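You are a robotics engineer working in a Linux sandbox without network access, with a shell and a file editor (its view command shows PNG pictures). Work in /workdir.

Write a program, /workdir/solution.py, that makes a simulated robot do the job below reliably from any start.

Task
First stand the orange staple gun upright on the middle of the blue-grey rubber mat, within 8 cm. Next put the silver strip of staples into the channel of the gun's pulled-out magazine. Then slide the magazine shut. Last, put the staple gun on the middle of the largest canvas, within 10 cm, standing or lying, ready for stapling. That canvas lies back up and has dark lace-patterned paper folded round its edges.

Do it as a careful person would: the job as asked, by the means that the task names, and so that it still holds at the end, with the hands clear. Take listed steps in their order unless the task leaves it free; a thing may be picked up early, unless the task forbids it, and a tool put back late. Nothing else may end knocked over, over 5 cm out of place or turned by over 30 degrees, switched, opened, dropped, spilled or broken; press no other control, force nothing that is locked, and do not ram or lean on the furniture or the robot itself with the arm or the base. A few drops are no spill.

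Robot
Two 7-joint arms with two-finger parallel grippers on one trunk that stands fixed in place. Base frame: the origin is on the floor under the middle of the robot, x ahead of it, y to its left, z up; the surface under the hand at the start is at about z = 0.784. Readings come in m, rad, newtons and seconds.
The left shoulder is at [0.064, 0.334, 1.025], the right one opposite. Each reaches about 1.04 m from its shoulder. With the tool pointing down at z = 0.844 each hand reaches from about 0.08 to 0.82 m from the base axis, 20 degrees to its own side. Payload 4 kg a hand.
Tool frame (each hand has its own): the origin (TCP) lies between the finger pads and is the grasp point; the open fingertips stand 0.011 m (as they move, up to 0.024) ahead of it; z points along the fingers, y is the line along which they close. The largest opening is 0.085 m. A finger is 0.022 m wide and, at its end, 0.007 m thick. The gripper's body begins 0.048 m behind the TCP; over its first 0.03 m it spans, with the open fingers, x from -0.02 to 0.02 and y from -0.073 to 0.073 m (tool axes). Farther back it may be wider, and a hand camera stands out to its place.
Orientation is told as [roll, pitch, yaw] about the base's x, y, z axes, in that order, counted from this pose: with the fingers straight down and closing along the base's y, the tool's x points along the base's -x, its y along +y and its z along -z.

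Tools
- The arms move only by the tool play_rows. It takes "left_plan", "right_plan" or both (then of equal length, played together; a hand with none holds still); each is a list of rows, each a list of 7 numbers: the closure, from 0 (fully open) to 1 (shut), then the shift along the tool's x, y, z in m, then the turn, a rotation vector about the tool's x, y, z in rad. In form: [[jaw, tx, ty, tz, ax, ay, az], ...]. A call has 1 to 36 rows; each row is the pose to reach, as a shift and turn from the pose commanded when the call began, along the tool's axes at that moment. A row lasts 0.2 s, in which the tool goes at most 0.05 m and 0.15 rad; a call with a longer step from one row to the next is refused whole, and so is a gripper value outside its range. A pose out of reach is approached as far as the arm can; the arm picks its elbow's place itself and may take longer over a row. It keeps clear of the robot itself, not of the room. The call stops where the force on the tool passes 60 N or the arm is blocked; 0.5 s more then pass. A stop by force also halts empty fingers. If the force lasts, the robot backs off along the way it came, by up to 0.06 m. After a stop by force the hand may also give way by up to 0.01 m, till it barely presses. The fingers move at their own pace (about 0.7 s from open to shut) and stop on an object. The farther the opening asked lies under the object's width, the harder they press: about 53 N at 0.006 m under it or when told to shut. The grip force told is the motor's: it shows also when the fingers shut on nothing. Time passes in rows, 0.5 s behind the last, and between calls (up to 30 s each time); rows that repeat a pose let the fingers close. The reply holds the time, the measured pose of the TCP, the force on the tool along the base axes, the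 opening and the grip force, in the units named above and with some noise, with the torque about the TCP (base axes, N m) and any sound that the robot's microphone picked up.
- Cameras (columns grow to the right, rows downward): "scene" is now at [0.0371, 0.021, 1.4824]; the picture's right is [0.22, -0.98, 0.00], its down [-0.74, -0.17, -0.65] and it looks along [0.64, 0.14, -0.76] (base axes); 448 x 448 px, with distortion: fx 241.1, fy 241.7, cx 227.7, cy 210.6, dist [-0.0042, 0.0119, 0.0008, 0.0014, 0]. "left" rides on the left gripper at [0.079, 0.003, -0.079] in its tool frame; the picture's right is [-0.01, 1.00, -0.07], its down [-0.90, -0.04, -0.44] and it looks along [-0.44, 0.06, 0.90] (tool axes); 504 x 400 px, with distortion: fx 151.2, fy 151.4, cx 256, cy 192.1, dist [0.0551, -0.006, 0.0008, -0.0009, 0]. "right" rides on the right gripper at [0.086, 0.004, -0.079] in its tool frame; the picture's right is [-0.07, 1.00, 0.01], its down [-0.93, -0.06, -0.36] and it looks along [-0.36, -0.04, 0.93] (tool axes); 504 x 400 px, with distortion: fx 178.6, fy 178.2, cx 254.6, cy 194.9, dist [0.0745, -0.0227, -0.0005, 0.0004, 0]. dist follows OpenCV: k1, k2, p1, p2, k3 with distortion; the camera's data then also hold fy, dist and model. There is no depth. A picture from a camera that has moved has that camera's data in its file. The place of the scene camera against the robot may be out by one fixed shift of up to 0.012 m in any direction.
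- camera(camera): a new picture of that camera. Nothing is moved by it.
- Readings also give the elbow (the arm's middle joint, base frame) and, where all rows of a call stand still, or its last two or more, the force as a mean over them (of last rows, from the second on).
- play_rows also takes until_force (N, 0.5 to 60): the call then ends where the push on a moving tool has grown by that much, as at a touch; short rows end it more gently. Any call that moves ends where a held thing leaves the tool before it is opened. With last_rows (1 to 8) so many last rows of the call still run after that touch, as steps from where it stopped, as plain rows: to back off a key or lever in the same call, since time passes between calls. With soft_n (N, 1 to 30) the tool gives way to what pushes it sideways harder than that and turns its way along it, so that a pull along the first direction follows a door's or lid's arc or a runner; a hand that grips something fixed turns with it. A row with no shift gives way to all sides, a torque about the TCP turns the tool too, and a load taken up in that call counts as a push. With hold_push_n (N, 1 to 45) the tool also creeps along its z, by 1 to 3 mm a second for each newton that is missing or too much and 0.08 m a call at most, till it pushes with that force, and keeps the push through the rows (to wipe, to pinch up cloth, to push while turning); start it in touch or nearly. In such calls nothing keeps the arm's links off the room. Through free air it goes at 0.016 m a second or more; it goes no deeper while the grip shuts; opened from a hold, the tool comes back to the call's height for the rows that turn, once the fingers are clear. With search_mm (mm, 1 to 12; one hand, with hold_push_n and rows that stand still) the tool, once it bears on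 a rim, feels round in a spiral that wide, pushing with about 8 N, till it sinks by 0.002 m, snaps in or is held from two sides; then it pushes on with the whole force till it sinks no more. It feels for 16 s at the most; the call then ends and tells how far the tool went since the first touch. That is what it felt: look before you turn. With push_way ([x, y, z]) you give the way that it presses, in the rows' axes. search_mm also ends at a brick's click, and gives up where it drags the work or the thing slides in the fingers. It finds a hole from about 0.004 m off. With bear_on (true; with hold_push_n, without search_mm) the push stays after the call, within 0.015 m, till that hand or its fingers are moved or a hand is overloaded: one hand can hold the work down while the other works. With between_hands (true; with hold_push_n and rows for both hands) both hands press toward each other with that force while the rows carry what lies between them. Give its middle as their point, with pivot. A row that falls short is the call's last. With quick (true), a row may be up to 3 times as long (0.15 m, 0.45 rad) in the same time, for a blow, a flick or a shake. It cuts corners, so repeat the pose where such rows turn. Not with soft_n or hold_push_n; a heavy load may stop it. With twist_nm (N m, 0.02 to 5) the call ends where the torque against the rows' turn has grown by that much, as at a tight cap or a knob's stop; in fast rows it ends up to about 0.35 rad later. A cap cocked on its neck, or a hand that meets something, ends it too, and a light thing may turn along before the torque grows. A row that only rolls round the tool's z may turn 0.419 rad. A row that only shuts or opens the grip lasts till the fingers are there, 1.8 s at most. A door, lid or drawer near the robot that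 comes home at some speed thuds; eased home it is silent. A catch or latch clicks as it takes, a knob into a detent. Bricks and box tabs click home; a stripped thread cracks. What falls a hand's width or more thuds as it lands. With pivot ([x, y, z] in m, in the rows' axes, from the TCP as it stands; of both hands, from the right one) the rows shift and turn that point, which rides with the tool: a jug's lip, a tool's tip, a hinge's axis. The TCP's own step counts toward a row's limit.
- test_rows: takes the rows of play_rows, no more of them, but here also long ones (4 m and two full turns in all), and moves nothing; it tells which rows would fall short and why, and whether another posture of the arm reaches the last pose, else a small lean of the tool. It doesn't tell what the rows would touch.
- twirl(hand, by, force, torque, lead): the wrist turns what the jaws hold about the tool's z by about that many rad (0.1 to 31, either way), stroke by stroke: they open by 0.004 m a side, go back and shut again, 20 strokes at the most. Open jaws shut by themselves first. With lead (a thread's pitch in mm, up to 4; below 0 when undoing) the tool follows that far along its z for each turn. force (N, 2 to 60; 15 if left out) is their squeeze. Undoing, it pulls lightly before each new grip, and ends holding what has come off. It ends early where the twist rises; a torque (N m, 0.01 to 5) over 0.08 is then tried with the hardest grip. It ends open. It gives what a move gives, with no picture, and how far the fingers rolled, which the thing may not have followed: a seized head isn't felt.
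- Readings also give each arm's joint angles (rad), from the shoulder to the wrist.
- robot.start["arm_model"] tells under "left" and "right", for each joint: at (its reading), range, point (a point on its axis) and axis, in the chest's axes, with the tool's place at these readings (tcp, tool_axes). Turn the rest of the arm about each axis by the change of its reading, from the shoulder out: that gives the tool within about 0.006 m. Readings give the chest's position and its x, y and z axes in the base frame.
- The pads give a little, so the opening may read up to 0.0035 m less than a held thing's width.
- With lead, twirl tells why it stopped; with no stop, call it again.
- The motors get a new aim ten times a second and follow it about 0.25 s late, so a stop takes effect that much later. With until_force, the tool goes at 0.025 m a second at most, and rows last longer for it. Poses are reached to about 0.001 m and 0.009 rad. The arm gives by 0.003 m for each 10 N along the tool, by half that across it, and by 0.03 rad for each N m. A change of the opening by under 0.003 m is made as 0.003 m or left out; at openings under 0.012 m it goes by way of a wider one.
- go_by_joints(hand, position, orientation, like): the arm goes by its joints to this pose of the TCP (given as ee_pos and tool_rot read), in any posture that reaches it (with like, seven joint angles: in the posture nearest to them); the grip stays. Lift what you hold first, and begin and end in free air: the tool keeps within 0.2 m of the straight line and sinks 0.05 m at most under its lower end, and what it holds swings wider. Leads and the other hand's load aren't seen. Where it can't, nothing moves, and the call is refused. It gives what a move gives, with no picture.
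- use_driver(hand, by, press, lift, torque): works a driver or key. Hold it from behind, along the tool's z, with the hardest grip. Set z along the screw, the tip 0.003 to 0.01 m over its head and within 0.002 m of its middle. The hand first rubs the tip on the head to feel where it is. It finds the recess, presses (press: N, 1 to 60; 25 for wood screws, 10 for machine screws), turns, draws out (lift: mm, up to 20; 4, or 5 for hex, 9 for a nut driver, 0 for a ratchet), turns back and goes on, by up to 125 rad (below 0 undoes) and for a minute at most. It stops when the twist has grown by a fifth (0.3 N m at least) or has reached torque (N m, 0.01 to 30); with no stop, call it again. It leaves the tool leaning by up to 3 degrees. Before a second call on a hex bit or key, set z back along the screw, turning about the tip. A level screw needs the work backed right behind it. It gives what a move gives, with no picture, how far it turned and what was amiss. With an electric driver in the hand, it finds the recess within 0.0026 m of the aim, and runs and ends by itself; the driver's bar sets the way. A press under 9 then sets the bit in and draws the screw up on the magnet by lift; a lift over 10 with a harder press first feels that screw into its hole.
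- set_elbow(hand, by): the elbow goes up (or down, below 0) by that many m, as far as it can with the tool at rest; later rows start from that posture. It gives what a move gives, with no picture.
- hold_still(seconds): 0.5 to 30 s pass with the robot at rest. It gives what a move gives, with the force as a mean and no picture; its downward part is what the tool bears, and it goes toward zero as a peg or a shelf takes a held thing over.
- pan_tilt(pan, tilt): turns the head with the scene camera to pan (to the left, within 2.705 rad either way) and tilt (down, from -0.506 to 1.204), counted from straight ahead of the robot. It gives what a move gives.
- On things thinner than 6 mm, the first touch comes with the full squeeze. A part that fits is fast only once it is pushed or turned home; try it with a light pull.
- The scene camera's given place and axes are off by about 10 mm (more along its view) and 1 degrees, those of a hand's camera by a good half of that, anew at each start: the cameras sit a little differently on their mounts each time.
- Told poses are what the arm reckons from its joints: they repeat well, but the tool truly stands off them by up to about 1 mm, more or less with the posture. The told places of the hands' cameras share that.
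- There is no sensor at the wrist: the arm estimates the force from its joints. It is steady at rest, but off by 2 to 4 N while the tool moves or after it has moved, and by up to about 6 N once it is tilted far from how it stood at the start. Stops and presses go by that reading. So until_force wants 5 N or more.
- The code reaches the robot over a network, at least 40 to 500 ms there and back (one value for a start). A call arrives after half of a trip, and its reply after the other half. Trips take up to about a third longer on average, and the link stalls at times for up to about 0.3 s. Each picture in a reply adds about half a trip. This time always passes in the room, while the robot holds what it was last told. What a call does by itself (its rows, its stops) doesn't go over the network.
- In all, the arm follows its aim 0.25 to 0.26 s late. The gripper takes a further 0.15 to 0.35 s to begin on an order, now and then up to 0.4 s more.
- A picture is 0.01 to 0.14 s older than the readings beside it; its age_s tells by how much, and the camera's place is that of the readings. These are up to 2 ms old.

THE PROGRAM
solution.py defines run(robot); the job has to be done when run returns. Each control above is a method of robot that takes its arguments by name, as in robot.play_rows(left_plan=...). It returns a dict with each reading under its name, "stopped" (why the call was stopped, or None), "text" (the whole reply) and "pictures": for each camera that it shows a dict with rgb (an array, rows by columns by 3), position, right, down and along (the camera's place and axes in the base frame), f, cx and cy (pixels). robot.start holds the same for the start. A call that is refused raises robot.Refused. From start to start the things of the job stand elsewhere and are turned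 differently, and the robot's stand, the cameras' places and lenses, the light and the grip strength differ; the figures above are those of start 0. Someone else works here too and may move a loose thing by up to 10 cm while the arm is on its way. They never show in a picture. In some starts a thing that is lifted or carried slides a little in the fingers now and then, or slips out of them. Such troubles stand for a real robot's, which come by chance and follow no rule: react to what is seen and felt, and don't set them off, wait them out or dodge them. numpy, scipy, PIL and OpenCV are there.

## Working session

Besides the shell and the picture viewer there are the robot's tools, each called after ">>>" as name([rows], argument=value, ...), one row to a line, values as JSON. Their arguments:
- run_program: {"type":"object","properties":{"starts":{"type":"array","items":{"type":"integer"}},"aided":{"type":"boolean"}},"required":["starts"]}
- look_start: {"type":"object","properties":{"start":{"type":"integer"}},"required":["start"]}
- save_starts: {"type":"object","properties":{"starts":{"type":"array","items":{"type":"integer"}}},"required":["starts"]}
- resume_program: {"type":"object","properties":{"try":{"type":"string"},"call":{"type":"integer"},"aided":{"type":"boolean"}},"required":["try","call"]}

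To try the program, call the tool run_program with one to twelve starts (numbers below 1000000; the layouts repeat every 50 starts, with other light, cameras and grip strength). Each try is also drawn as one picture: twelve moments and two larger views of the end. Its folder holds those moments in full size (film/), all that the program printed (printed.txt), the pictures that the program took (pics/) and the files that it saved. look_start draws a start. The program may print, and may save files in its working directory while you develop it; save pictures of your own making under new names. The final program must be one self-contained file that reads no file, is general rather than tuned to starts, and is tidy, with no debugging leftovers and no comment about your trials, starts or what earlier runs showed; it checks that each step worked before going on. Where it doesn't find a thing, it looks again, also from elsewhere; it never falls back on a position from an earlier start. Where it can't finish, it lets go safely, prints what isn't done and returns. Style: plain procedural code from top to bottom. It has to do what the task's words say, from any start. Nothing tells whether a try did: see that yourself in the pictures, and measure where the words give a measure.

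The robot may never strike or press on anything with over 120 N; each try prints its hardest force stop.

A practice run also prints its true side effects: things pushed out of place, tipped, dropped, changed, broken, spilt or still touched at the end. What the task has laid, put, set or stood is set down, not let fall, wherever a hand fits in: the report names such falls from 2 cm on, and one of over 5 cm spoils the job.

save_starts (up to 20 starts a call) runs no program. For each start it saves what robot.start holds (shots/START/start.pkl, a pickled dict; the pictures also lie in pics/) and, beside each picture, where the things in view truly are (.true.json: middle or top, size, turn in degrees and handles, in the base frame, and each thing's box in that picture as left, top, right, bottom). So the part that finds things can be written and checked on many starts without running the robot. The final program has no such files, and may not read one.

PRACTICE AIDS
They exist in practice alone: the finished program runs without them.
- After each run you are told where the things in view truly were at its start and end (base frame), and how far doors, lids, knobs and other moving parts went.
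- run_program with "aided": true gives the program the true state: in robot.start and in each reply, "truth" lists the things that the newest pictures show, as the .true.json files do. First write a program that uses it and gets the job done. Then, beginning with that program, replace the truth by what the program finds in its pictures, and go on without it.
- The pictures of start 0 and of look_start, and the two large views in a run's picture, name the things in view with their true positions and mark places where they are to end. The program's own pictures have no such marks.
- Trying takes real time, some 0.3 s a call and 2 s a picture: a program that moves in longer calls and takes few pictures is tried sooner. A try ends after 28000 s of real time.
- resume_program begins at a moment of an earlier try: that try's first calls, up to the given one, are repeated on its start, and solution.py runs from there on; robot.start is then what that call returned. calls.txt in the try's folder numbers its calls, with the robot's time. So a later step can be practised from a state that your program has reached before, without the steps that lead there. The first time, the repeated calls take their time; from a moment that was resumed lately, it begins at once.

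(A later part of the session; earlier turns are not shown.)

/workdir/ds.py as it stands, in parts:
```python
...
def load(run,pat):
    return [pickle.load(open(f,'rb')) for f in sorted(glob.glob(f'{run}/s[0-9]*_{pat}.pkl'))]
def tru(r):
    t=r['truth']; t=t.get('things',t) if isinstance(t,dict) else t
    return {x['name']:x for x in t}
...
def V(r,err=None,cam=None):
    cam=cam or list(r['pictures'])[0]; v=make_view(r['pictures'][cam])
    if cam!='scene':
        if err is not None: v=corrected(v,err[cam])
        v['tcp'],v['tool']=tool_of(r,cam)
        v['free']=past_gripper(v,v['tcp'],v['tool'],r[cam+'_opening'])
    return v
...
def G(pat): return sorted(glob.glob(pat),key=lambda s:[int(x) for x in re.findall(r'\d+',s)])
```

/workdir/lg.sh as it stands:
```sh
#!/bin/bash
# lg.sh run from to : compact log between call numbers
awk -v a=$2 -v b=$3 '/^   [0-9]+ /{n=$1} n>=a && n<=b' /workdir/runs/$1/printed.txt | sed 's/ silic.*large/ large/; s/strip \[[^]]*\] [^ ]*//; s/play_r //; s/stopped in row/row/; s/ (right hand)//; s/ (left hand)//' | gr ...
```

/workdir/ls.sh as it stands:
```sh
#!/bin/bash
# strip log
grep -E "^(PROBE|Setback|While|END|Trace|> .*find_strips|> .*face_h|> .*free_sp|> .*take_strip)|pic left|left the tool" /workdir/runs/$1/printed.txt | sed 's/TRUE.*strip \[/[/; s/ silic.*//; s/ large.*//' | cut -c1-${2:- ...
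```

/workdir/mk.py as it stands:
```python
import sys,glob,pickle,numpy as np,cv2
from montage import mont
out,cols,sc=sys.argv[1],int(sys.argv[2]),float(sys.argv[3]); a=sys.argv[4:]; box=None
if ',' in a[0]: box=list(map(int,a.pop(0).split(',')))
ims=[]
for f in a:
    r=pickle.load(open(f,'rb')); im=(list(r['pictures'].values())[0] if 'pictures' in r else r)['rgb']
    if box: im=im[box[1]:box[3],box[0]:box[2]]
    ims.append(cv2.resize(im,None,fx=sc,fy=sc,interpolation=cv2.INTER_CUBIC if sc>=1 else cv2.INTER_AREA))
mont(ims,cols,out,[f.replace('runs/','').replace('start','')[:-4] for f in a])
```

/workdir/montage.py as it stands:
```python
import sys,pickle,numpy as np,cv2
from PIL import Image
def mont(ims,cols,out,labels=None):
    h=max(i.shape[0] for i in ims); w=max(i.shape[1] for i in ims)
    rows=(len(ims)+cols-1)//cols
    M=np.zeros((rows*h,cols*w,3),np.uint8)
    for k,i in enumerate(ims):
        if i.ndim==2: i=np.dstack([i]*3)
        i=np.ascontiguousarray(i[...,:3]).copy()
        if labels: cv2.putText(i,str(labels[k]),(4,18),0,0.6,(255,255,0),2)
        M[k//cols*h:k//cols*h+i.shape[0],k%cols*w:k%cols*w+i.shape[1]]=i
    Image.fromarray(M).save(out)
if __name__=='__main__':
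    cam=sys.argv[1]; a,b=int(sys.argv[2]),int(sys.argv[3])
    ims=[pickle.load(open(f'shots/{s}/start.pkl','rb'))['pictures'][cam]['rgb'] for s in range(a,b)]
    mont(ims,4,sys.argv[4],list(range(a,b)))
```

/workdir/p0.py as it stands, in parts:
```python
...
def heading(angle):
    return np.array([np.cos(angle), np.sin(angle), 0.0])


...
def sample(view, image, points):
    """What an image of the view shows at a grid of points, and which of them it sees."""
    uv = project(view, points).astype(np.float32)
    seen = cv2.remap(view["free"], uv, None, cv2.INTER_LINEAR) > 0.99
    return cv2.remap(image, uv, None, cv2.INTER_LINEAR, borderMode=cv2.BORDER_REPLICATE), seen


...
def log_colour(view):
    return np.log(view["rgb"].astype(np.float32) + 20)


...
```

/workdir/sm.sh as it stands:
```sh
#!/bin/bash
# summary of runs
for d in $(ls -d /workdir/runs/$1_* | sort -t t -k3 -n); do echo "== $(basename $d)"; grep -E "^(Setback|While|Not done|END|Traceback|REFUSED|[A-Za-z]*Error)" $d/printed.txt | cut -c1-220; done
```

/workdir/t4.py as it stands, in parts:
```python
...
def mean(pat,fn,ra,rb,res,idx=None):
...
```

>>> run_program(starts=[5,2,24,33,14,38], aided=true)

```text
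start 5: the program ran to its end; ended at 372 s after 212 calls; force stops 0; side effects: none; picture: runs/028_start5/film.png
truly, at the start (base frame, m): staple gun middle [0.54, -0.257, 0.804], turned 163.0 degrees; iron rest top [0.397, -0.047, 0.795], turned 103.0 degrees; strip of staples middle [0.466, 0.155, 0.793], turned 171.0 degrees; staple channel top [0.488, -0.11, 0.807], turned 163.0 degrees; staple magazine middle [0.493, -0.093, 0.807], slid to 0.0949 (shut 0.0, open 0.095); large canvas middle [0.982, 0.049, 0.798], turned 93.0 degrees; staple gun lever middle [0.617, -0.254, 0.802], turned to -0.0 degrees (shut 0.0, open 27.0); silicone iron rest middle [0.397, -0.047, 0.792], turned 103.0 degrees
truly, at the end (base frame, m): staple gun middle [0.959, 0.023, 0.85], turned -47.0 degrees; iron rest top [0.397, -0.047, 0.795], turned 103.0 degrees; strip of staples middle [12.748, -31.25, -99.987], turned -179.0 degrees; staple channel top [0.996, 0.058, 0.794], turned -47.0 degrees; staple magazine middle [1.008, 0.069, 0.798], slid to 0.0 (shut 0.0, open 0.095); large canvas middle [0.982, 0.049, 0.798], turned 93.0 degrees; staple box middle [0.61, 0.555, 0.799], turned -112.0 degrees; staple lifter middle [0.664, 0.456, 0.8], turned -10.0 degrees; silicone iron rest middle [0.397, -0.047, 0.792], turned 103.0 degrees; pine offcut middle [0.581, 0.712, 0.799], turned -26.0 degrees
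truly, parts that move: staple magazine slides from 0 (shut) to 95 (open) mm: 94.9 at the start, 0 to 94.9 on the way, 0 at the end; staple gun lever turns from 0 (shut) to 27 (open) degrees: -0 at the start, -0 to -0 on the way, -0 at the end

start 2: the program ran to its end; ended at 395 s after 193 calls; force stops 0; side effects: none; picture: runs/028_start2/film.png
truly, at the start (base frame, m): staple gun middle [0.522, -0.202, 0.788], turned 166.0 degrees; iron rest top [0.438, 0.076, 0.779], turned 139.0 degrees; strip of staples middle [0.466, 0.299, 0.777], turned -24.0 degrees; staple channel top [0.466, -0.056, 0.791], turned 166.0 degrees; staple magazine middle [0.47, -0.039, 0.791], slid to 0.0948 (shut 0.0, open 0.095); large canvas middle [0.936, 0.154, 0.782], turned 177.0 degrees; silicone iron rest middle [0.438, 0.076, 0.776], turned 139.0 degrees; staple gun lever middle [0.599, -0.196, 0.786], turned to -0.0 degrees (shut 0.0, open 27.0); staple lifter middle [0.63, 0.503, 0.784], turned -2.0 degrees; claw hammer middle [0.704, 0.385, 0.787], turned 7.0 degrees
truly, at the end (base frame, m): staple gun middle [0.896, 0.142, 0.834], turned -36.0 degrees; iron rest top [0.438, 0.076, 0.779], turned 139.0 degrees; strip of staples middle [13.686, -30.802, -100.003], turned 6.0 degrees; staple channel top [0.926, 0.183, 0.778], turned -36.0 degrees; staple magazine middle [0.936, 0.197, 0.782], slid to 0.0 (shut 0.0, open 0.095); large canvas middle [0.936, 0.154, 0.782], turned 177.0 degrees; staple lifter middle [0.63, 0.503, 0.784], turned -2.0 degrees; staple box middle [0.565, 0.61, 0.783], turned -114.0 degrees; pine offcut middle [0.543, 0.765, 0.783], turned -34.0 degrees; small canvas middle [0.667, -0.612, 0.782], turned -86.0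 degrees; teal dotted cotton middle [0.667, -0.613, 0.774], its own corners [[0.521, -0.485, 0.774], [0.539, -0.755, 0.774], [0.81, -0.738, 0.774], [0.792, -0.469, 0.774]], 100% lying open
truly, parts that move: staple magazine slides from 0 (shut) to 95 (open) mm: 94.8 at the start, -0 to 95 on the way, 0 at the end; staple gun lever turns from 0 (shut) to 27 (open) degrees: -0 at the start, -0 to -0 on the way, -0 at the end

start 24: the program ran to its end; ended at 750 s after 391 calls; force stops 0; side effects: none; picture: runs/028_start24/film.png
truly, at the start (base frame, m): staple gun middle [0.481, -0.322, 0.8], turned -164.0 degrees; iron rest top [0.374, 0.021, 0.792], turned 81.0 degrees; strip of staples middle [0.472, 0.337, 0.79], turned -5.0 degrees; staple channel top [0.437, -0.172, 0.8], turned -164.0 degrees; staple magazine middle [0.443, -0.155, 0.8], slid to 0.095 (shut 0.0, open 0.095); large canvas middle [0.704, -0.049, 0.795], turned 176.0 degrees; silicone iron rest middle [0.374, 0.021, 0.789], turned 81.0 degrees; staple gun lever middle [0.558, -0.322, 0.8], turned to -0.0 degrees (shut 0.0, open 27.0); black lace paper middle [0.702, -0.051, 0.791], its own corners [[0.849, 0.094, 0.803], [0.562, 0.105, 0.808], [0.54, -0.191, 0.786], [0.828, -0.211, 0.805]], 86% lying open; staple lifter middle [0.641, 0.38, 0.797], turned -7.0 degrees
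truly, at the end (base frame, m): staple gun middle [0.393, 0.001, 0.851], turned -1.0 degrees; iron rest top [0.374, 0.021, 0.792], turned 81.0 degrees; strip of staples middle [0.401, 0.239, 0.79], turned -2.0 degrees; staple channel top [0.396, 0.147, 0.795], turned -1.0 degrees; staple magazine middle [0.396, 0.164, 0.8], slid to 0.095 (shut 0.0, open 0.095); large canvas middle [0.704, -0.049, 0.795], turned 176.0 degrees; staple box middle [0.581, 0.492, 0.796], turned -114.0 degrees; staple gun lever middle [0.394, 0.007, 0.928], turned to -0.0 degrees (shut 0.0, open 27.0); pine offcut middle [0.606, 0.593, 0.796], turned -1.0 degrees; staple lifter middle [0.641, 0.38, 0.797], turned -7.0 degrees; silicone iron rest middle [0.374, 0.021, 0.789], turned 81.0 degrees; sanding block middle [0.645, 0.731, 0.801], turned -7.0 degrees
truly, parts that move: staple magazine slides from 0 (shut) to 95 (open) mm: 95 at the start, 95 to 95 on the way, 95 at the end; staple gun lever turns from 0 (shut) to 27 (open) degrees: -0 at the start, -0 to -0 on the way, -0 at the end

start 33: the program ran to its end; ended at 707 s after 377 calls; force stops 0; side effects: none; picture: runs/028_start33/film.png
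truly, at the start (base frame, m): staple gun middle [0.568, -0.234, 0.786], turned 170.0 degrees; iron rest top [0.475, 0.029, 0.777], turned 79.0 degrees; strip of staples middle [0.406, 0.215, 0.775], turned -14.0 degrees; staple channel top [0.499, -0.094, 0.789], turned 170.0 degrees; staple magazine middle [0.502, -0.077, 0.789], slid to 0.0949 (shut 0.0, open 0.095); large canvas middle [0.933, 0.084, 0.78], turned 105.0 degrees; staple gun lever middle [0.644, -0.221, 0.784], turned to -0.0 degrees (shut 0.0, open 27.0); silicone iron rest middle [0.475, 0.029, 0.774], turned 79.0 degrees
truly, at the end (base frame, m): staple gun middle [0.923, 0.079, 0.832], turned -39.0 degrees; iron rest top [0.475, 0.029, 0.777], turned 79.0 degrees; strip of staples middle [16.517, -29.479, -100.005], turned -11.0 degrees; staple channel top [0.955, 0.119, 0.776], turned -39.0 degrees; staple magazine middle [0.966, 0.132, 0.78], slid to 0.0 (shut 0.0, open 0.095); large canvas middle [0.933, 0.084, 0.78], turned 105.0 degrees; staple box middle [0.541, 0.573, 0.781], turned -66.0 degrees; staple lifter middle [0.61, 0.485, 0.782], turned 10.0 degrees; pine offcut middle [0.487, 0.711, 0.781], turned -32.0 degrees; silicone iron rest middle [0.475, 0.029, 0.774], turned 79.0 degrees
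truly, parts that move: staple magazine slides from 0 (shut) to 95 (open) mm: 94.9 at the start, -0 to 95 on the way, 0 at the end; staple gun lever turns from 0 (shut) to 27 (open) degrees: -0 at the start, -0 to -0 on the way, -0 at the end

start 14: the program ran to its end; ended at 333 s after 197 calls; force stops 0; side effects: none; picture: runs/028_start14/film.png
truly, at the start (base frame, m): staple gun middle [0.525, -0.284, 0.799], turned -162.0 degrees; iron rest top [0.349, -0.02, 0.79], turned -177.0 degrees; strip of staples middle [0.475, 0.16, 0.789], turned -26.0 degrees; staple channel top [0.475, -0.135, 0.799], turned -162.0 degrees; staple magazine middle [0.481, -0.119, 0.799], slid to 0.095 (shut 0.0, open 0.095); large canvas middle [0.903, -0.057, 0.793], turned 84.0 degrees; staple gun lever middle [0.602, -0.282, 0.798], turned to -0.0 degrees (shut 0.0, open 27.0); silicone iron rest middle [0.349, -0.02, 0.788], turned -177.0 degrees
truly, at the end (base frame, m): staple gun middle [0.893, -0.06, 0.846], turned -52.0 degrees; iron rest top [0.349, -0.02, 0.79], turned -177.0 degrees; strip of staples middle [12.238, -31.468, -99.991], turned -3.0 degrees; staple channel top [0.933, -0.028, 0.789], turned -52.0 degrees; staple magazine middle [0.946, -0.018, 0.794], slid to 0.0 (shut 0.0, open 0.095); large canvas middle [0.904, -0.057, 0.793], turned 84.0 degrees; staple box middle [0.601, 0.527, 0.795], turned -113.0 degrees; pine offcut middle [0.578, 0.655, 0.795], turned -9.0 degrees; staple lifter middle [0.668, 0.418, 0.796], turned -5.0 degrees; silicone iron rest middle [0.349, -0.02, 0.788], turned -177.0 degrees
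truly, parts that move: staple magazine slides from 0 (shut) to 95 (open) mm: 95 at the start, 0 to 95 on the way, 0 at the end; staple gun lever turns from 0 (shut) to 27 (open) degrees: -0 at the start, -0 to -0 on the way, -0 at the end

start 38: the program ran to its end; ended at 341 s after 197 calls; force stops 0; side effects: none; picture: runs/028_start38/film.png
truly, at the start (base frame, m): staple gun middle [0.498, -0.216, 0.8], turned -165.0 degrees; iron rest top [0.454, 0.108, 0.791], turned -107.0 degrees; strip of staples middle [0.513, 0.291, 0.79], turned -170.0 degrees; staple channel top [0.458, -0.065, 0.8], turned -165.0 degrees; staple magazine middle [0.464, -0.048, 0.8], slid to 0.095 (shut 0.0, open 0.095); large canvas middle [0.924, 0.024, 0.794], turned -10.0 degrees; silicone iron rest middle [0.454, 0.108, 0.789], turned -107.0 degrees; staple gun lever middle [0.575, -0.219, 0.799], turned to -0.0 degrees (shut 0.0, open 27.0); staple lifter middle [0.686, 0.472, 0.797], turned 5.0 degrees
truly, at the end (base frame, m): staple gun middle [0.926, 0.02, 0.847], turned -53.0 degrees; iron rest top [0.454, 0.108, 0.791], turned -107.0 degrees; strip of staples middle [10.16, -32.095, -99.99], turned 180.0 degrees; staple channel top [0.967, 0.051, 0.79], turned -53.0 degrees; staple magazine middle [0.981, 0.062, 0.795], slid to 0.0 (shut 0.0, open 0.095); large canvas middle [0.924, 0.024, 0.794], turned -10.0 degrees; staple lifter middle [0.686, 0.472, 0.797], turned 5.0 degrees; staple box middle [0.638, 0.586, 0.796], turned -68.0 degrees; small canvas middle [0.597, -0.639, 0.795], turned -92.0 degrees; pine offcut middle [0.622, 0.722, 0.796], turned -21.0 degrees; teal dotted cotton middle [0.597, -0.64, 0.786], its own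 corners [[0.466, -0.496, 0.786], [0.454, -0.766, 0.786], [0.725, -0.781, 0.786], [0.737, -0.51, 0.787]], 100% lying open
truly, parts that move: staple magazine slides from 0 (shut) to 95 (open) mm: 95 at the start, 0 to 95 on the way, 0 at the end; staple gun lever turns from 0 (shut) to 27 (open) degrees: -0 at the start, -0 to -0 on the way, -0 at the end
```

```bash
cd /workdir && ./sm.sh 028; ./ls.sh 028_start24 | head -70
```

```text
== 028_start2
END t 394.6 calls 193
== 028_start5
Setback while standing the gun on the mat: the gun is no longer where it was seen
END t 371.9 calls 212
== 028_start14
END t 333.4 calls 197
== 028_start24
Setback while loading the strip: the left hand lost its hold
Setback while loading the strip: the left hand shut on nothing
Setback while loading the strip: the left hand shut on nothing
Setback while loading the strip: the left hand lost its hold
Setback while loading the strip: the left hand shut on nothing
Setback while loading the strip: the left hand shut on nothing
Setback while loading the strip: the left hand shut on nothing
Setback while loading the strip: the left hand shut on nothing
Not done: loading the strip, shutting the magazine, putting the gun on the canvas
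END t 749.4 calls 391
== 028_start33
Setback while standing the gun on the mat: the gun is no longer where it was seen
Setback while putting the gun on the canvas: the right hand fell short
Setback while putting the gun on the canvas: the right hand fell short
Setback while putting the gun on the canvas: the right hand fell short
Setback while putting the gun on the canvas: the right hand fell short
Setback while putting the gun on the canvas: the right hand fell short
END t 707.4 calls 377
== 028_start38
END t 341.1 calls 197
   5 pic left [0.472, 0.337, 0.79] -5.0/0
   8 pic left [0.472, 0.337, 0.79] -5.0/0
   11 pic left [0.472, 0.337, 0.79] -5.0/0
   14 pic left [0.472, 0.337, 0.79] -5.0/0
   17 pic left [0.472, 0.337, 0.79] -5.0/0
   20 pic left [0.472, 0.337, 0.79] -5.0/0
> do_job/find_strips (([0.4712 0.3376 0.7937] 1.4661 1.4166) ([0.6032 0.508  0.7937] 2.4435 0.4468) ([0.5612 0.5008 0.7937] 0.7679 0.3512) ([0.77   0.196  0.7937] 2.0246 0.3437) ([0.8156 0.214  0.7937
   79 pic left [0.472, 0.337, 0.79] -5.0/0
   82 pic left [0.472, 0.337, 0.79] -5.0/0
   87 pic left [0.472, 0.337, 0.79] -5.0/0
> hover_over_strip/find_strips (([0.472  0.3376 0.7937] 1.5010 1.1535)) 2.3s
   90 pic left [0.472, 0.337, 0.79] -5.0/0
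> hover_over_strip/find_strips (([0.472  0.3376 0.7937] 1.5010 1.1975)) 2.2s
> take_strip/find_strip None 4.6s
> take_strip/crown_is_up True 0.0s
> do_job/take_strip True 4.7s
   120 play_r L t230 [0.3978, 0.2438, 0.8525] F[-0.5, 1.0, 0.5] o0.0000/60 q[ 0.62  0.41  0.5   2.12 -0.31  0.68 -1.47] el1.41  stopped in row 5 (left hand): the held thing left the tool; the comman 
Setback while loading the strip: the left hand lost its hold
   132 pic left [0.401, 0.239, 0.79] -2.0/0
   135 pic left [0.401, 0.239, 0.79] -2.0/0
   140 pic left [0.401, 0.239, 0.79] -2.0/0
> hover_over_strip/find_strips (([0.484  0.3464 0.7937] 0.6632 0.0836)) 2.2s
   144 pic left [0.401, 0.239, 0.79] -2.0/0
   147 pic left [0.401, 0.239, 0.79] -2.0/0
   150 pic left [0.401, 0.239, 0.79] -2.0/0
> find_strip/find_strips (([0.568  0.4648 0.7937] 2.4435 0.4443) ([0.61   0.4744 0.7937] 0.9774 0.4205) ([0.4024 0.2452 0.7937] 1.4661 0.4065) ([0.5548 0.4048 0.7937] 1.8850 0.3421) ([0.5176 0.3472 0.
   154 pic left [0.401, 0.239, 0.79] -2.0/0
> hover_over_strip/find_strips (([0.5736 0.4688 0.7937] 2.4435 0.6103)) 2.4s
   157 pic left [0.401, 0.239, 0.79] -2.0/0
> hover_over_strip/find_strips (([0.5896 0.4528 0.7937] 2.3387 0.6625)) 2.3s
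> take_strip/find_strip None 8.9s
Setback while loading the strip: the left hand shut on nothing
   180 pic left [0.401, 0.239, 0.79] -2.0/0
   183 pic left [0.401, 0.239, 0.79] -2.0/0
   188 pic left [0.401, 0.239, 0.79] -2.0/0
> hover_over_strip/find_strips (([0.5832 0.4672 0.7937] 2.2689 0.4531)) 2.2s
   191 pic left [0.401, 0.239, 0.79] -2.0/0
> hover_over_strip/find_strips (([0.5992 0.4504 0.7937] 2.5133 0.5674)) 2.3s
> take_strip/find_strip None 4.6s
Setback while loading the strip: the left hand shut on nothing
   216 pic left [0.401, 0.239, 0.79] -2.0/0
   219 pic left [0.401, 0.239, 0.79] -2.0/0
   224 pic left [0.401, 0.239, 0.79] -2.0/0
> hover_over_strip/find_strips (([0.592  0.4536 0.7937] 2.7925 0.4503)) 2.2s
   227 pic left [0.401, 0.239, 0.79] -2.0/0
> hover_over_strip/find_strips (([0.596  0.4536 0.7937] 2.9322 0.6126)) 2.2s
> take_strip/find_strip None 4.6s
> take_strip/crown_is_up False 0.0s
   246 play_r L t467 [0.5907, 0.4547, 0.8527] F[-0.8, 0.7, -1.9] o0.0000/74 q[ 0.15  0.82  0.71  1.44 -0.57  1.1  -2.27] el1.31  stopped in row 3 (left hand): the held thing left the tool; the comman 
Setback while loading the strip: the left hand lost its hold
   258 pic left [0.401, 0.239, 0.79] -2.0/0
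   261 pic left [0.401, 0.239, 0.79] -2.0/0
   266 pic left [0.401, 0.239, 0.79] -2.0/0
> hover_over_strip/find_strips (([0.6136 0.4728 0.7937] 1.2566 0.3596)) 2.3s
   270 pic left [0.401, 0.239, 0.79] -2.0/0
   273 pic left [0.401, 0.239, 0.79] -2.0/0
   276 pic left [0.401, 0.239, 0.79] -2.0/0
> find_strip/find_strips (([0.608  0.4788 0.7937] 1.3265 0.5252) ([0.6836 0.5904 0.7937] 1.5359 0.4673) ([0.548  0.5532 0.7937] 2.0246 0.4646) ([0.7136 0.3888 0.7937] 0.9076 0.4119) ([0.548  0.5004 0.
   280 pic left [0.401, 0.239, 0.79] -2.0/0
> hover_over_strip/find_strips (([0.608  0.4788 0.7937] 1.2566 0.5664)) 2.3s
   283 pic left [0.401, 0.239, 0.79] -2.0/0
> hover_over_strip/find_strips (([0.6088 0.4796 0.7937] 1.1868 0.8148)) 2.2s
> take_strip/find_strip None 8.6s
Setback while loading the strip: the left hand shut on nothing
   301 pic left [0.401, 0.239, 0.79] -2.0/0
   304 pic left [0.401, 0.239, 0.79] -2.0/0
   309 pic left [0.401, 0.239, 0.79] -2.0/0
> hover_over_strip/find_strips (([0.6016 0.4772 0.7937] 1.1868 0.4584)) 2.2s
   312 pic left [0.401, 0.239, 0.79] -2.0/0
> hover_over_strip/find_strips (([0.6032 0.478  0.7937] 1.1868 0.6918)) 2.3s
```

```bash
cd /workdir && ls runs/028_start24/*.pkl | sed -n 25,45p | xargs -n1 basename | tr '\n' ' '; python3 mk.py v/a.png 3 1 runs/028_start24/s{140,144,147,150,154,157}_*.pkl
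```

```text
s132_look_into_channel.pkl s135_look_into_channel.pkl s140_hover_over_strip.pkl s144_find_strip.pkl s147_find_strip.pkl s150_find_strip.pkl s154_hover_over_strip.pkl s157_hover_over_strip.pkl s175_find_gun.pkl s180_look_into_channel.pkl s183_look_into_channel.pkl s188_hover_over_strip.pkl s191_hover_over_strip.pkl s211_find_gun.pkl s216_look_into_channel.pkl s219_look_into_channel.pkl s224_hover_over_strip.pkl s227_hover_over_strip.pkl s253_find_gun.pkl s258_look_into_channel.pkl s261_look_into_channel.pkl 
```

View /workdir/v/a.png

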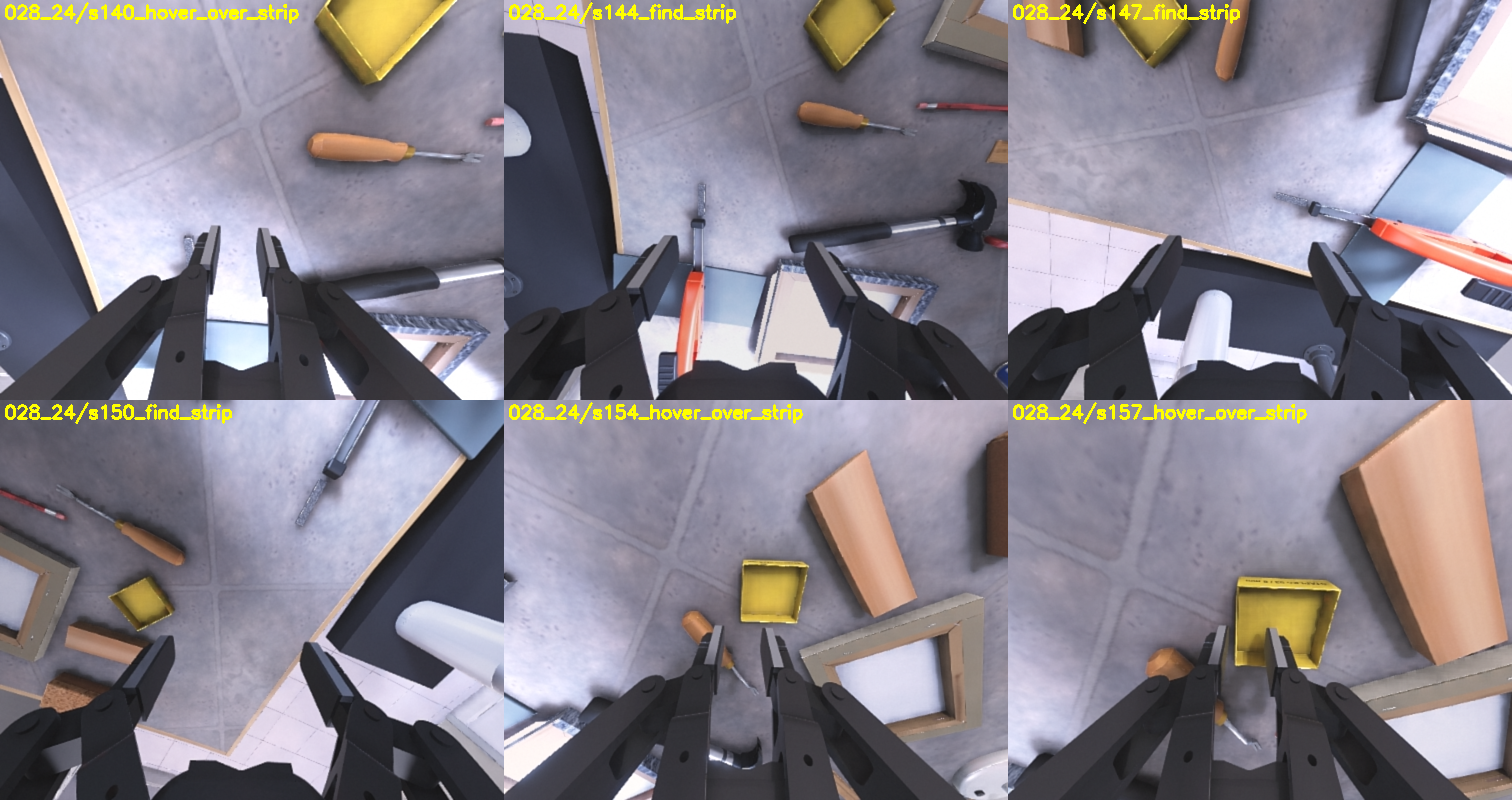

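```bash
cd /workdir && cat > t40.py <<'E'
from ds import *
rows=[]
for run in G('runs/0*_start*'):
    fs=G(run+'/s*_hover_over_strip.pkl')[:2]; sv=G(run+'/s*_survey.pkl')[:6]
    if len(sv)<6: continue
    out=[]
    for f in sv[:6:2]+fs:
        try:
            r=pickle.load(open(f,'rb')); 
            e=pickle.load(open(G(run+'/s[0-9]*.pkl')[-1],'rb'))
            v=V(r,e['error']); s=tru(r)['strip of staples']
        except Exception as ex: out.append('   --      '); continue
        c=np.array(s['centre']); c[2]=e['table']+0.008; a=heading(np.radians(s['yaw']+90))
        pts=c+np.linspace(-0.025,0.025,11)[None,:,None]*a
        col,seen=sample(v,log_colour(v),pts)
        if not seen.any(): out.append('   --      '); continue
        m=col[seen].mean(0); t=np.median(log_colour(v)[v['free']>0],0)
        out.append('%.2f (%.2f)'%(np.ptp(m),np.ptp(t)))
    print(run[5:].ljust(12),' '.join(out))
E
python3 t40.py; ./lg.sh 028_start33 175 235 | grep -v "hold_s" | cut -c1-170
```

```text
012_start0   0.06 (0.35) 0.05 (0.25)    --      
012_start2   0.21 (0.23) 0.23 (0.19) 0.24 (0.22) 0.26 (0.15) 0.22 (0.15)
016_start0   0.06 (0.35) 0.05 (0.25)    --       0.20 (0.24) 0.17 (0.25)
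016_start3   0.31 (0.31) 0.34 (0.28) 0.33 (0.29) 0.36 (0.25) 0.34 (0.26)
016_start5   0.26 (0.19) 0.23 (0.17) 0.23 (0.22) 0.28 (0.22) 0.27 (0.22)
016_start10  0.27 (0.28) 0.29 (0.24) 0.29 (0.24) 0.36 (0.23) 0.33 (0.24)
017_start3   0.32 (0.31) 0.34 (0.28) 0.33 (0.29) 0.35 (0.25) 0.30 (0.25)
017_start5   0.26 (0.19) 0.23 (0.17) 0.23 (0.22) 0.28 (0.22) 0.27 (0.22)
017_start14  0.26 (0.16) 0.25 (0.16) 0.19 (0.17) 0.28 (0.16) 0.22 (0.16)
017_start19  0.33 (0.35) 0.33 (0.31) 0.32 (0.35) 0.34 (0.28) 0.28 (0.27)
020_start5   0.26 (0.18) 0.23 (0.17) 0.23 (0.22) 0.29 (0.22) 0.26 (0.22)
020_start14  0.26 (0.16) 0.25 (0.16) 0.19 (0.17) 0.29 (0.16) 0.23 (0.16)
020_start15  0.06 (0.18) 0.10 (0.15)    --       0.15 (0.07) 0.13 (0.08)
020_start22  0.00 (0.23) 0.05 (0.20)    --       0.27 (0.16) 0.26 (0.15)
020_start29  0.32 (0.28) 0.31 (0.23) 0.32 (0.31) 0.06 (0.26) 0.00 (0.22)
020_start33  0.27 (0.26) 0.30 (0.22) 0.29 (0.25) 0.32 (0.23) 0.30 (0.23)
024_start2   0.21 (0.23) 0.23 (0.18) 0.24 (0.22) 0.26 (0.15) 0.23 (0.16)
024_start4   0.19 (0.20) 0.20 (0.19)    --       0.24 (0.10) 0.07 (0.14)
024_start5   0.26 (0.19) 0.23 (0.17) 0.23 (0.22) 0.28 (0.22) 0.26 (0.22)
024_start6   0.00 (0.19) 0.17 (0.16) 0.25 (0.19) 0.27 (0.18)    --      
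024_start24  0.15 (0.15) 0.17 (0.20)    --       0.20 (0.09) 0.20 (0.11)
024_start33  0.27 (0.26) 0.30 (0.22) 0.29 (0.24) 0.32 (0.22) 0.29 (0.23)
028_start2   0.21 (0.23) 0.23 (0.19) 0.24 (0.22) 0.25 (0.14) 0.23 (0.16)
028_start5   0.26 (0.19) 0.23 (0.17) 0.23 (0.22) 0.27 (0.22) 0.27 (0.23)
028_start14  0.26 (0.16) 0.24 (0.16) 0.19 (0.17) 0.28 (0.16) 0.22 (0.16)
028_start24  0.15 (0.15) 0.17 (0.20)    --       0.21 (0.08) 0.20 (0.11)
028_start33  0.28 (0.26) 0.30 (0.23) 0.29 (0.24) 0.31 (0.22) 0.29 (0.22)
028_start38  0.14 (0.16)    --       0.18 (0.12) 0.18 (0.06) 0.16 (0.05)
   175 R t263 [0.4201, -0.1048, 0.8656] F[5.8, 1.1, -1.8] o0.0584/0 q[-0.97  1.5  -1.27  2.27  1.1   0.13  0.64] el1.06   
   176 L t265 [0.4774, 0.2001, 0.9831] F[1.4, -1.8, 0.4] o0.0000/21 q[ 0.28  0.39  0.35  1.67 -0.53  1.24 -1.13] el1.41   
   177 go_by_ L t271 [0.3305, 0.5199, 1.0204] F[0.8, -1.8, 1.5] o0.0000/20 q[-0.08  0.09  0.59  1.87 -0.06  1.2   0.69] el1.44   
   178 R t272 [0.4197, -0.1041, 0.9818] F[2.7, -0.6, -4.9] o0.0584/0 q[-1.01  1.34 -1.61  2.25  0.87  0.31  0.53] el1.13   
   179 go_by_ R t276 [0.5002, -0.3596, 1.05] F[1.0, -1.2, -2.0] o0.0584/0 q[-0.8   0.64 -1.32  1.43  0.61  1.53  1.08] el1.37   
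   180 go_by_ R t280 [0.4201, -0.3394, 1.0198] F[-0.4, 0.6, -1.8] o0.0584/0 q[-0.05  0.16 -0.02  1.78  0.    1.21  0.03] el1.44   
   181 R t284 [0.6247, -0.0566, 1.038] F[1.6, 0.1, 2.1] o0.0851/0 q[ 0.46  0.41 -0.09  1.56  0.33  0.62 -0.48] el1.41   
   183 pic right TRUE ([0.444  0.017  0.7775] rpy[ 0.  0. 79.])  large [0.933, 0.084, 0.78] 105.0/0
> find_flat_thing/find_rectangle ([0.922  0.084  0.7859] 0.2793 0.7664) 0.6s
   184 R t287 [0.7348, 0.0339, 1.0029] F[2.9, 1.0, 1.7] o0.0851/0 q[ 0.52  0.76 -0.08  1.04  0.32  0.77 -0.47] el1.33   
   186 pic right TRUE ([0.444  0.017  0.7775] rpy[ 0.  0. 79.])  large [0.933, 0.084, 0.78] 105.0/0
> find_flat_thing/find_rectangle ([0.926  0.088  0.7859] 0.2793 0.8795) 0.6s
> put_gun_on_canvas/find_flat_thing ([0.926  0.088  0.7859] 0.2793) 1.2s
   187 R t292 [0.2496, -0.1018, 1.0432] F[1.1, 1.3, 0.0] o0.0851/0 q[ 0.1  -0.26 -0.44  2.12 -0.39  1.01  0.86] el1.43   
   189 pic right TRUE ([0.444  0.017  0.7775] rpy[ 0.  0. 79.])  large [0.933, 0.084, 0.78] 105.0/0
> find_gun/search_gun (([0.445  0.0175 0.7768] rpy[-0.5 -0.5 78.9]) 0.8782) 0.3s
> follow/find_rectangle ([0.922  0.08   0.7859] 1.3265 0.0288) 0.3s
> follow/find_rectangle ([0.866  0.056  0.7859] 0.4189 0.0447) 0.4s
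> put_gun_on_canvas/follow ([0.926  0.088  0.7859] 0.2793) 0.7s
> put_gun_on_canvas/place_on_canvas ([0.921  0.083  0.7719] rpy[ 0.   0.  51.1]) 0.4s
   190 go_by_ R t299 [0.5005, -0.3599, 1.0498] F[-0.8, 0.8, -0.2] o0.0851/0 q[-0.78  0.63 -1.3   1.43  0.6   1.53  1.1 ] el1.37   
   191 go_by_ R t304 [0.4084, -0.1595, 0.9454] F[3.2, -1.1, -2.3] o0.0851/0 q[-1.18  1.5  -1.6   2.28  0.87  0.45  0.69] el1.06   
   192 R t306 [0.4188, -0.1121, 0.9503] F[3.8, 0.1, -2.7] o0.0683/0 q[-1.03  1.39 -1.51  2.28  0.92  0.24  0.59] el1.11   
   194 pic right TRUE ([0.444  0.017  0.7775] rpy[ 0.  0. 79.])  large [0.933, 0.084, 0.78] 105.0/0
> come_up_to_gun/fit_resting_gun (([0.442  0.017  0.7776] rpy[-0.4 -0.3 80.6]) 0.9226) 0.0s
   195 R t312 [0.4377, -0.0054, 0.908] F[2.7, -0.7, -0.1] o0.0683/0 q[-0.59  1.18 -1.11  2.25  0.87 -0.27  0.58] el1.19 10  
   196 R t314 [0.4369, -0.0056, 0.9081] F[3.4, -1.4, -0.8] o0.0207/25 q[-0.59  1.18 -1.11  2.25  0.87 -0.28  0.58] el1.19   
   197 R t316 [0.4368, -0.0048, 0.9379] F[4.0, 0.7, -8.1] o0.0207/25 q[-0.62  1.13 -1.2   2.25  0.85 -0.21  0.53] el1.21   
   198 set_el R t321 [0.437, -0.004, 0.9383] F[4.0, 0.0, -7.5] o0.0207/25 q[-0.67  1.54 -1.59  2.25 -1.13 -0.41  2.64] el1.05   
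   199 R t322 [0.4377, -0.0057, 0.9579] F[3.7, 1.9, -6.9] o0.0207/24 q[-0.69  1.35 -1.51  2.21 -1.26 -0.23  2.68] el1.12   
   200 set_el R t323 [0.4372, -0.0054, 0.958] F[2.7, -0.3, -7.9] o0.0207/25 q[-0.67  1.56 -1.7   2.21 -1.37 -0.5   2.84] el1.04   
   201 R t325 [0.6024, 0.0185, 0.9574] F[0.9, 0.8, -6.8] o0.0207/25 q[-0.52  1.56 -1.67  1.82 -1.46 -0.48  2.99] el1.04   
   202 R t327 [0.6732, 0.0303, 0.9575] F[2.2, -0.2, -6.1] o0.0207/25 q[-0.44  1.51 -1.61  1.62 -1.56 -0.42  3.07] el1.06   
Setback while putting the gun on the canvas: the right hand fell short
   203 R t328 [0.6027, 0.0179, 0.9574] F[3.8, 0.8, -5.8] o0.0207/25 q[-0.53  1.5  -1.61  1.81 -1.51 -0.4   2.99] el1.06   
   204 R t331 [0.4368, -0.0044, 0.9579] F[3.9, 0.2, -6.4] o0.0207/24 q[-0.68  1.5  -1.64  2.22 -1.33 -0.42  2.79] el1.06   
   205 R t331 [0.4371, -0.0045, 0.938] F[3.7, 0.9, -6.6] o0.0207/24 q[-0.67  1.57 -1.62  2.24 -1.18 -0.45  2.7 ] el1.03   
   206 R t334 [0.4371, -0.0034, 0.9083] F[2.2, 1.3, -4.4] o0.0207/25 q[-0.67  1.63 -1.55  2.25 -1.04 -0.44  2.65] el1.01 7 row 13: the force on the tool changed by as mu 
   207 R t336 [0.4371, -0.0035, 0.9082] F[2.6, -0.1, -3.8] o0.0207/25 q[-0.67  1.63 -1.54  2.25 -1.04 -0.43  2.64] el1.01 7 row 3: the force on the tool changed by as muc
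   208 R t337 [0.437, -0.0035, 0.9083] F[3.0, -0.2, -1.2] o0.0460/0 q[-0.67  1.63 -1.54  2.25 -1.04 -0.43  2.64] el1.01   
   209 R t338 [0.4265, -0.0594, 0.9296] F[4.6, 2.3, -1.9] o0.0460/0 q[-0.84  1.35 -1.38  2.29 -1.1  -0.09  2.62] el1.12   
   210 R t339 [0.4264, -0.0591, 0.9818] F[3.3, 0.5, -3.5] o0.0460/0 q[-0.86  1.09 -1.36  2.27 -1.16  0.11  2.5 ] el1.23   
   211 go_by_ R t345 [0.5002, -0.3598, 1.0504] F[0.7, -0.4, 0.4] o0.0460/0 q[-0.79  0.63 -1.3   1.43  0.6   1.53  1.09] el1.37   
   212 go_by_ R t349 [0.4196, -0.3396, 1.02] F[1.2, -0.7, 0.1] o0.0460/0 q[-0.03  0.16  0.    1.78 -0.    1.21  0.04] el1.44   
   213 R t352 [0.6258, -0.0573, 1.0368] F[0.5, 1.6, 2.8] o0.0851/0 q[ 0.48  0.41 -0.07  1.56  0.32  0.61 -0.48] el1.41   
   215 pic right TRUE ([0.443  0.019  0.7775] rpy[ 0.  0. 79.])  large [0.933, 0.084, 0.78] 105.0/0
> find_flat_thing/find_rectangle ([0.926  0.084  0.7859] 0.2793 0.7698) 0.6s
   216 R t356 [0.7388, 0.0357, 1.0031] F[1.4, -0.4, 2.6] o0.0851/0 q[ 0.53  0.77 -0.06  1.03  0.31  0.77 -0.45] el1.33   
   218 pic right TRUE ([0.443  0.019  0.7775] rpy[ 0.  0. 79.])  large [0.933, 0.084, 0.78] 105.0/0
> find_flat_thing/find_rectangle ([0.926  0.088  0.7859] 0.2793 0.8856) 0.6s
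> put_gun_on_canvas/find_flat_thing ([0.926  0.088  0.7859] 0.2793) 1.2s
   219 R t361 [0.2472, -0.1019, 1.046] F[1.4, 1.9, 0.9] o0.0851/0 q[ 0.12 -0.27 -0.42  2.12 -0.38  1.02  0.84] el1.43   
   221 pic right TRUE ([0.443  0.019  0.7775] rpy[ 0.  0. 79.])  large [0.933, 0.084, 0.78] 105.0/0
> find_gun/search_gun (([0.4444 0.0196 0.7765] rpy[-0.5 -0.5 78.6]) 0.8766) 0.3s
> follow/find_rectangle ([0.922  0.08   0.7859] 1.3265 0.0294) 0.3s
> follow/find_rectangle ([0.858  0.076  0.7859] 0.4538 0.0426) 0.3s
> put_gun_on_canvas/follow ([0.926  0.088  0.7859] 0.2793) 0.6s
> put_gun_on_canvas/place_on_canvas ([0.921  0.083  0.7719] rpy[ 0.   0.  51.1]) 0.4s
   222 go_by_ R t368 [0.5001, -0.3602, 1.0509] F[0.5, 1.3, -0.9] o0.0851/0 q[-0.79  0.63 -1.3   1.43  0.6   1.53  1.09] el1.37   
   223 go_by_ R t371 [0.4068, -0.158, 0.9457] F[5.3, 1.6, -1.5] o0.0851/0 q[-1.18  1.49 -1.59  2.29  0.88  0.42  0.68] el1.06   
   224 R t372 [0.4175, -0.1085, 0.9498] F[3.0, -0.8, -2.1] o0.0681/0 q[-1.02  1.37 -1.49  2.29  0.92  0.22  0.59] el1.12   
   226 pic right TRUE ([0.443  0.019  0.7775] rpy[ 0.  0. 79.])  large [0.933, 0.084, 0.78] 105.0/0
> come_up_to_gun/fit_resting_gun (([0.4414 0.0188 0.7777] rpy[-0.4 -0.2 79.9]) 0.9348) 0.0s
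   227 R t379 [0.4363, -0.0024, 0.9086] F[4.0, 0.2, -1.5] o0.0681/0 q[-0.57  1.15 -1.08  2.25  0.9  -0.3   0.54] el1.20 10  
   228 R t381 [0.4367, -0.0028, 0.9085] F[3.6, 0.1, -1.2] o0.0207/25 q[-0.57  1.15 -1.08  2.25  0.9  -0.3   0.54] el1.20   
   229 R t382 [0.4366, -0.0033, 0.9377] F[3.4, 0.8, -8.1] o0.0207/24 q[-0.61  1.1  -1.17  2.25  0.88 -0.24  0.48] el1.22   
   230 set_el R t387 [0.4365, -0.0024, 0.9386] F[3.3, 0.7, -6.4] o0.0207/25 q[-0.67  1.53 -1.6   2.25 -1.13 -0.43  2.63] el1.05   
   231 R t388 [0.4366, -0.0037, 0.9574] F[3.3, -0.1, -8.6] o0.0207/25 q[-0.68  1.44 -1.6   2.23 -1.24 -0.36  2.66] el1.08   
   232 set_el R t389 [0.437, -0.0033, 0.9573] F[3.6, 1.9, -6.7] o0.0207/25 q[-0.66  1.58 -1.71  2.22 -1.33 -0.52  2.8 ] el1.03   
   233 R t391 [0.6008, 0.0208, 0.9578] F[2.6, 0.9, -5.6] o0.0207/25 q[-0.52  1.56 -1.69  1.82 -1.44 -0.5   2.97] el1.03   
   234 R t393 [0.7007, 0.0354, 0.9584] F[2.1, -0.3, -5.8] o0.0207/25 q[-0.4   1.53 -1.63  1.54 -1.54 -0.44  3.07] el1.05   
Setback while putting the gun on the canvas: the right hand fell short
   235 R t395 [0.6013, 0.0199, 0.9574] F[4.2, 0.4, -5.9] o0.0207/25 q[-0.52  1.51 -1.63  1.82 -1.46 -0.44  2.95] el1.06   
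```

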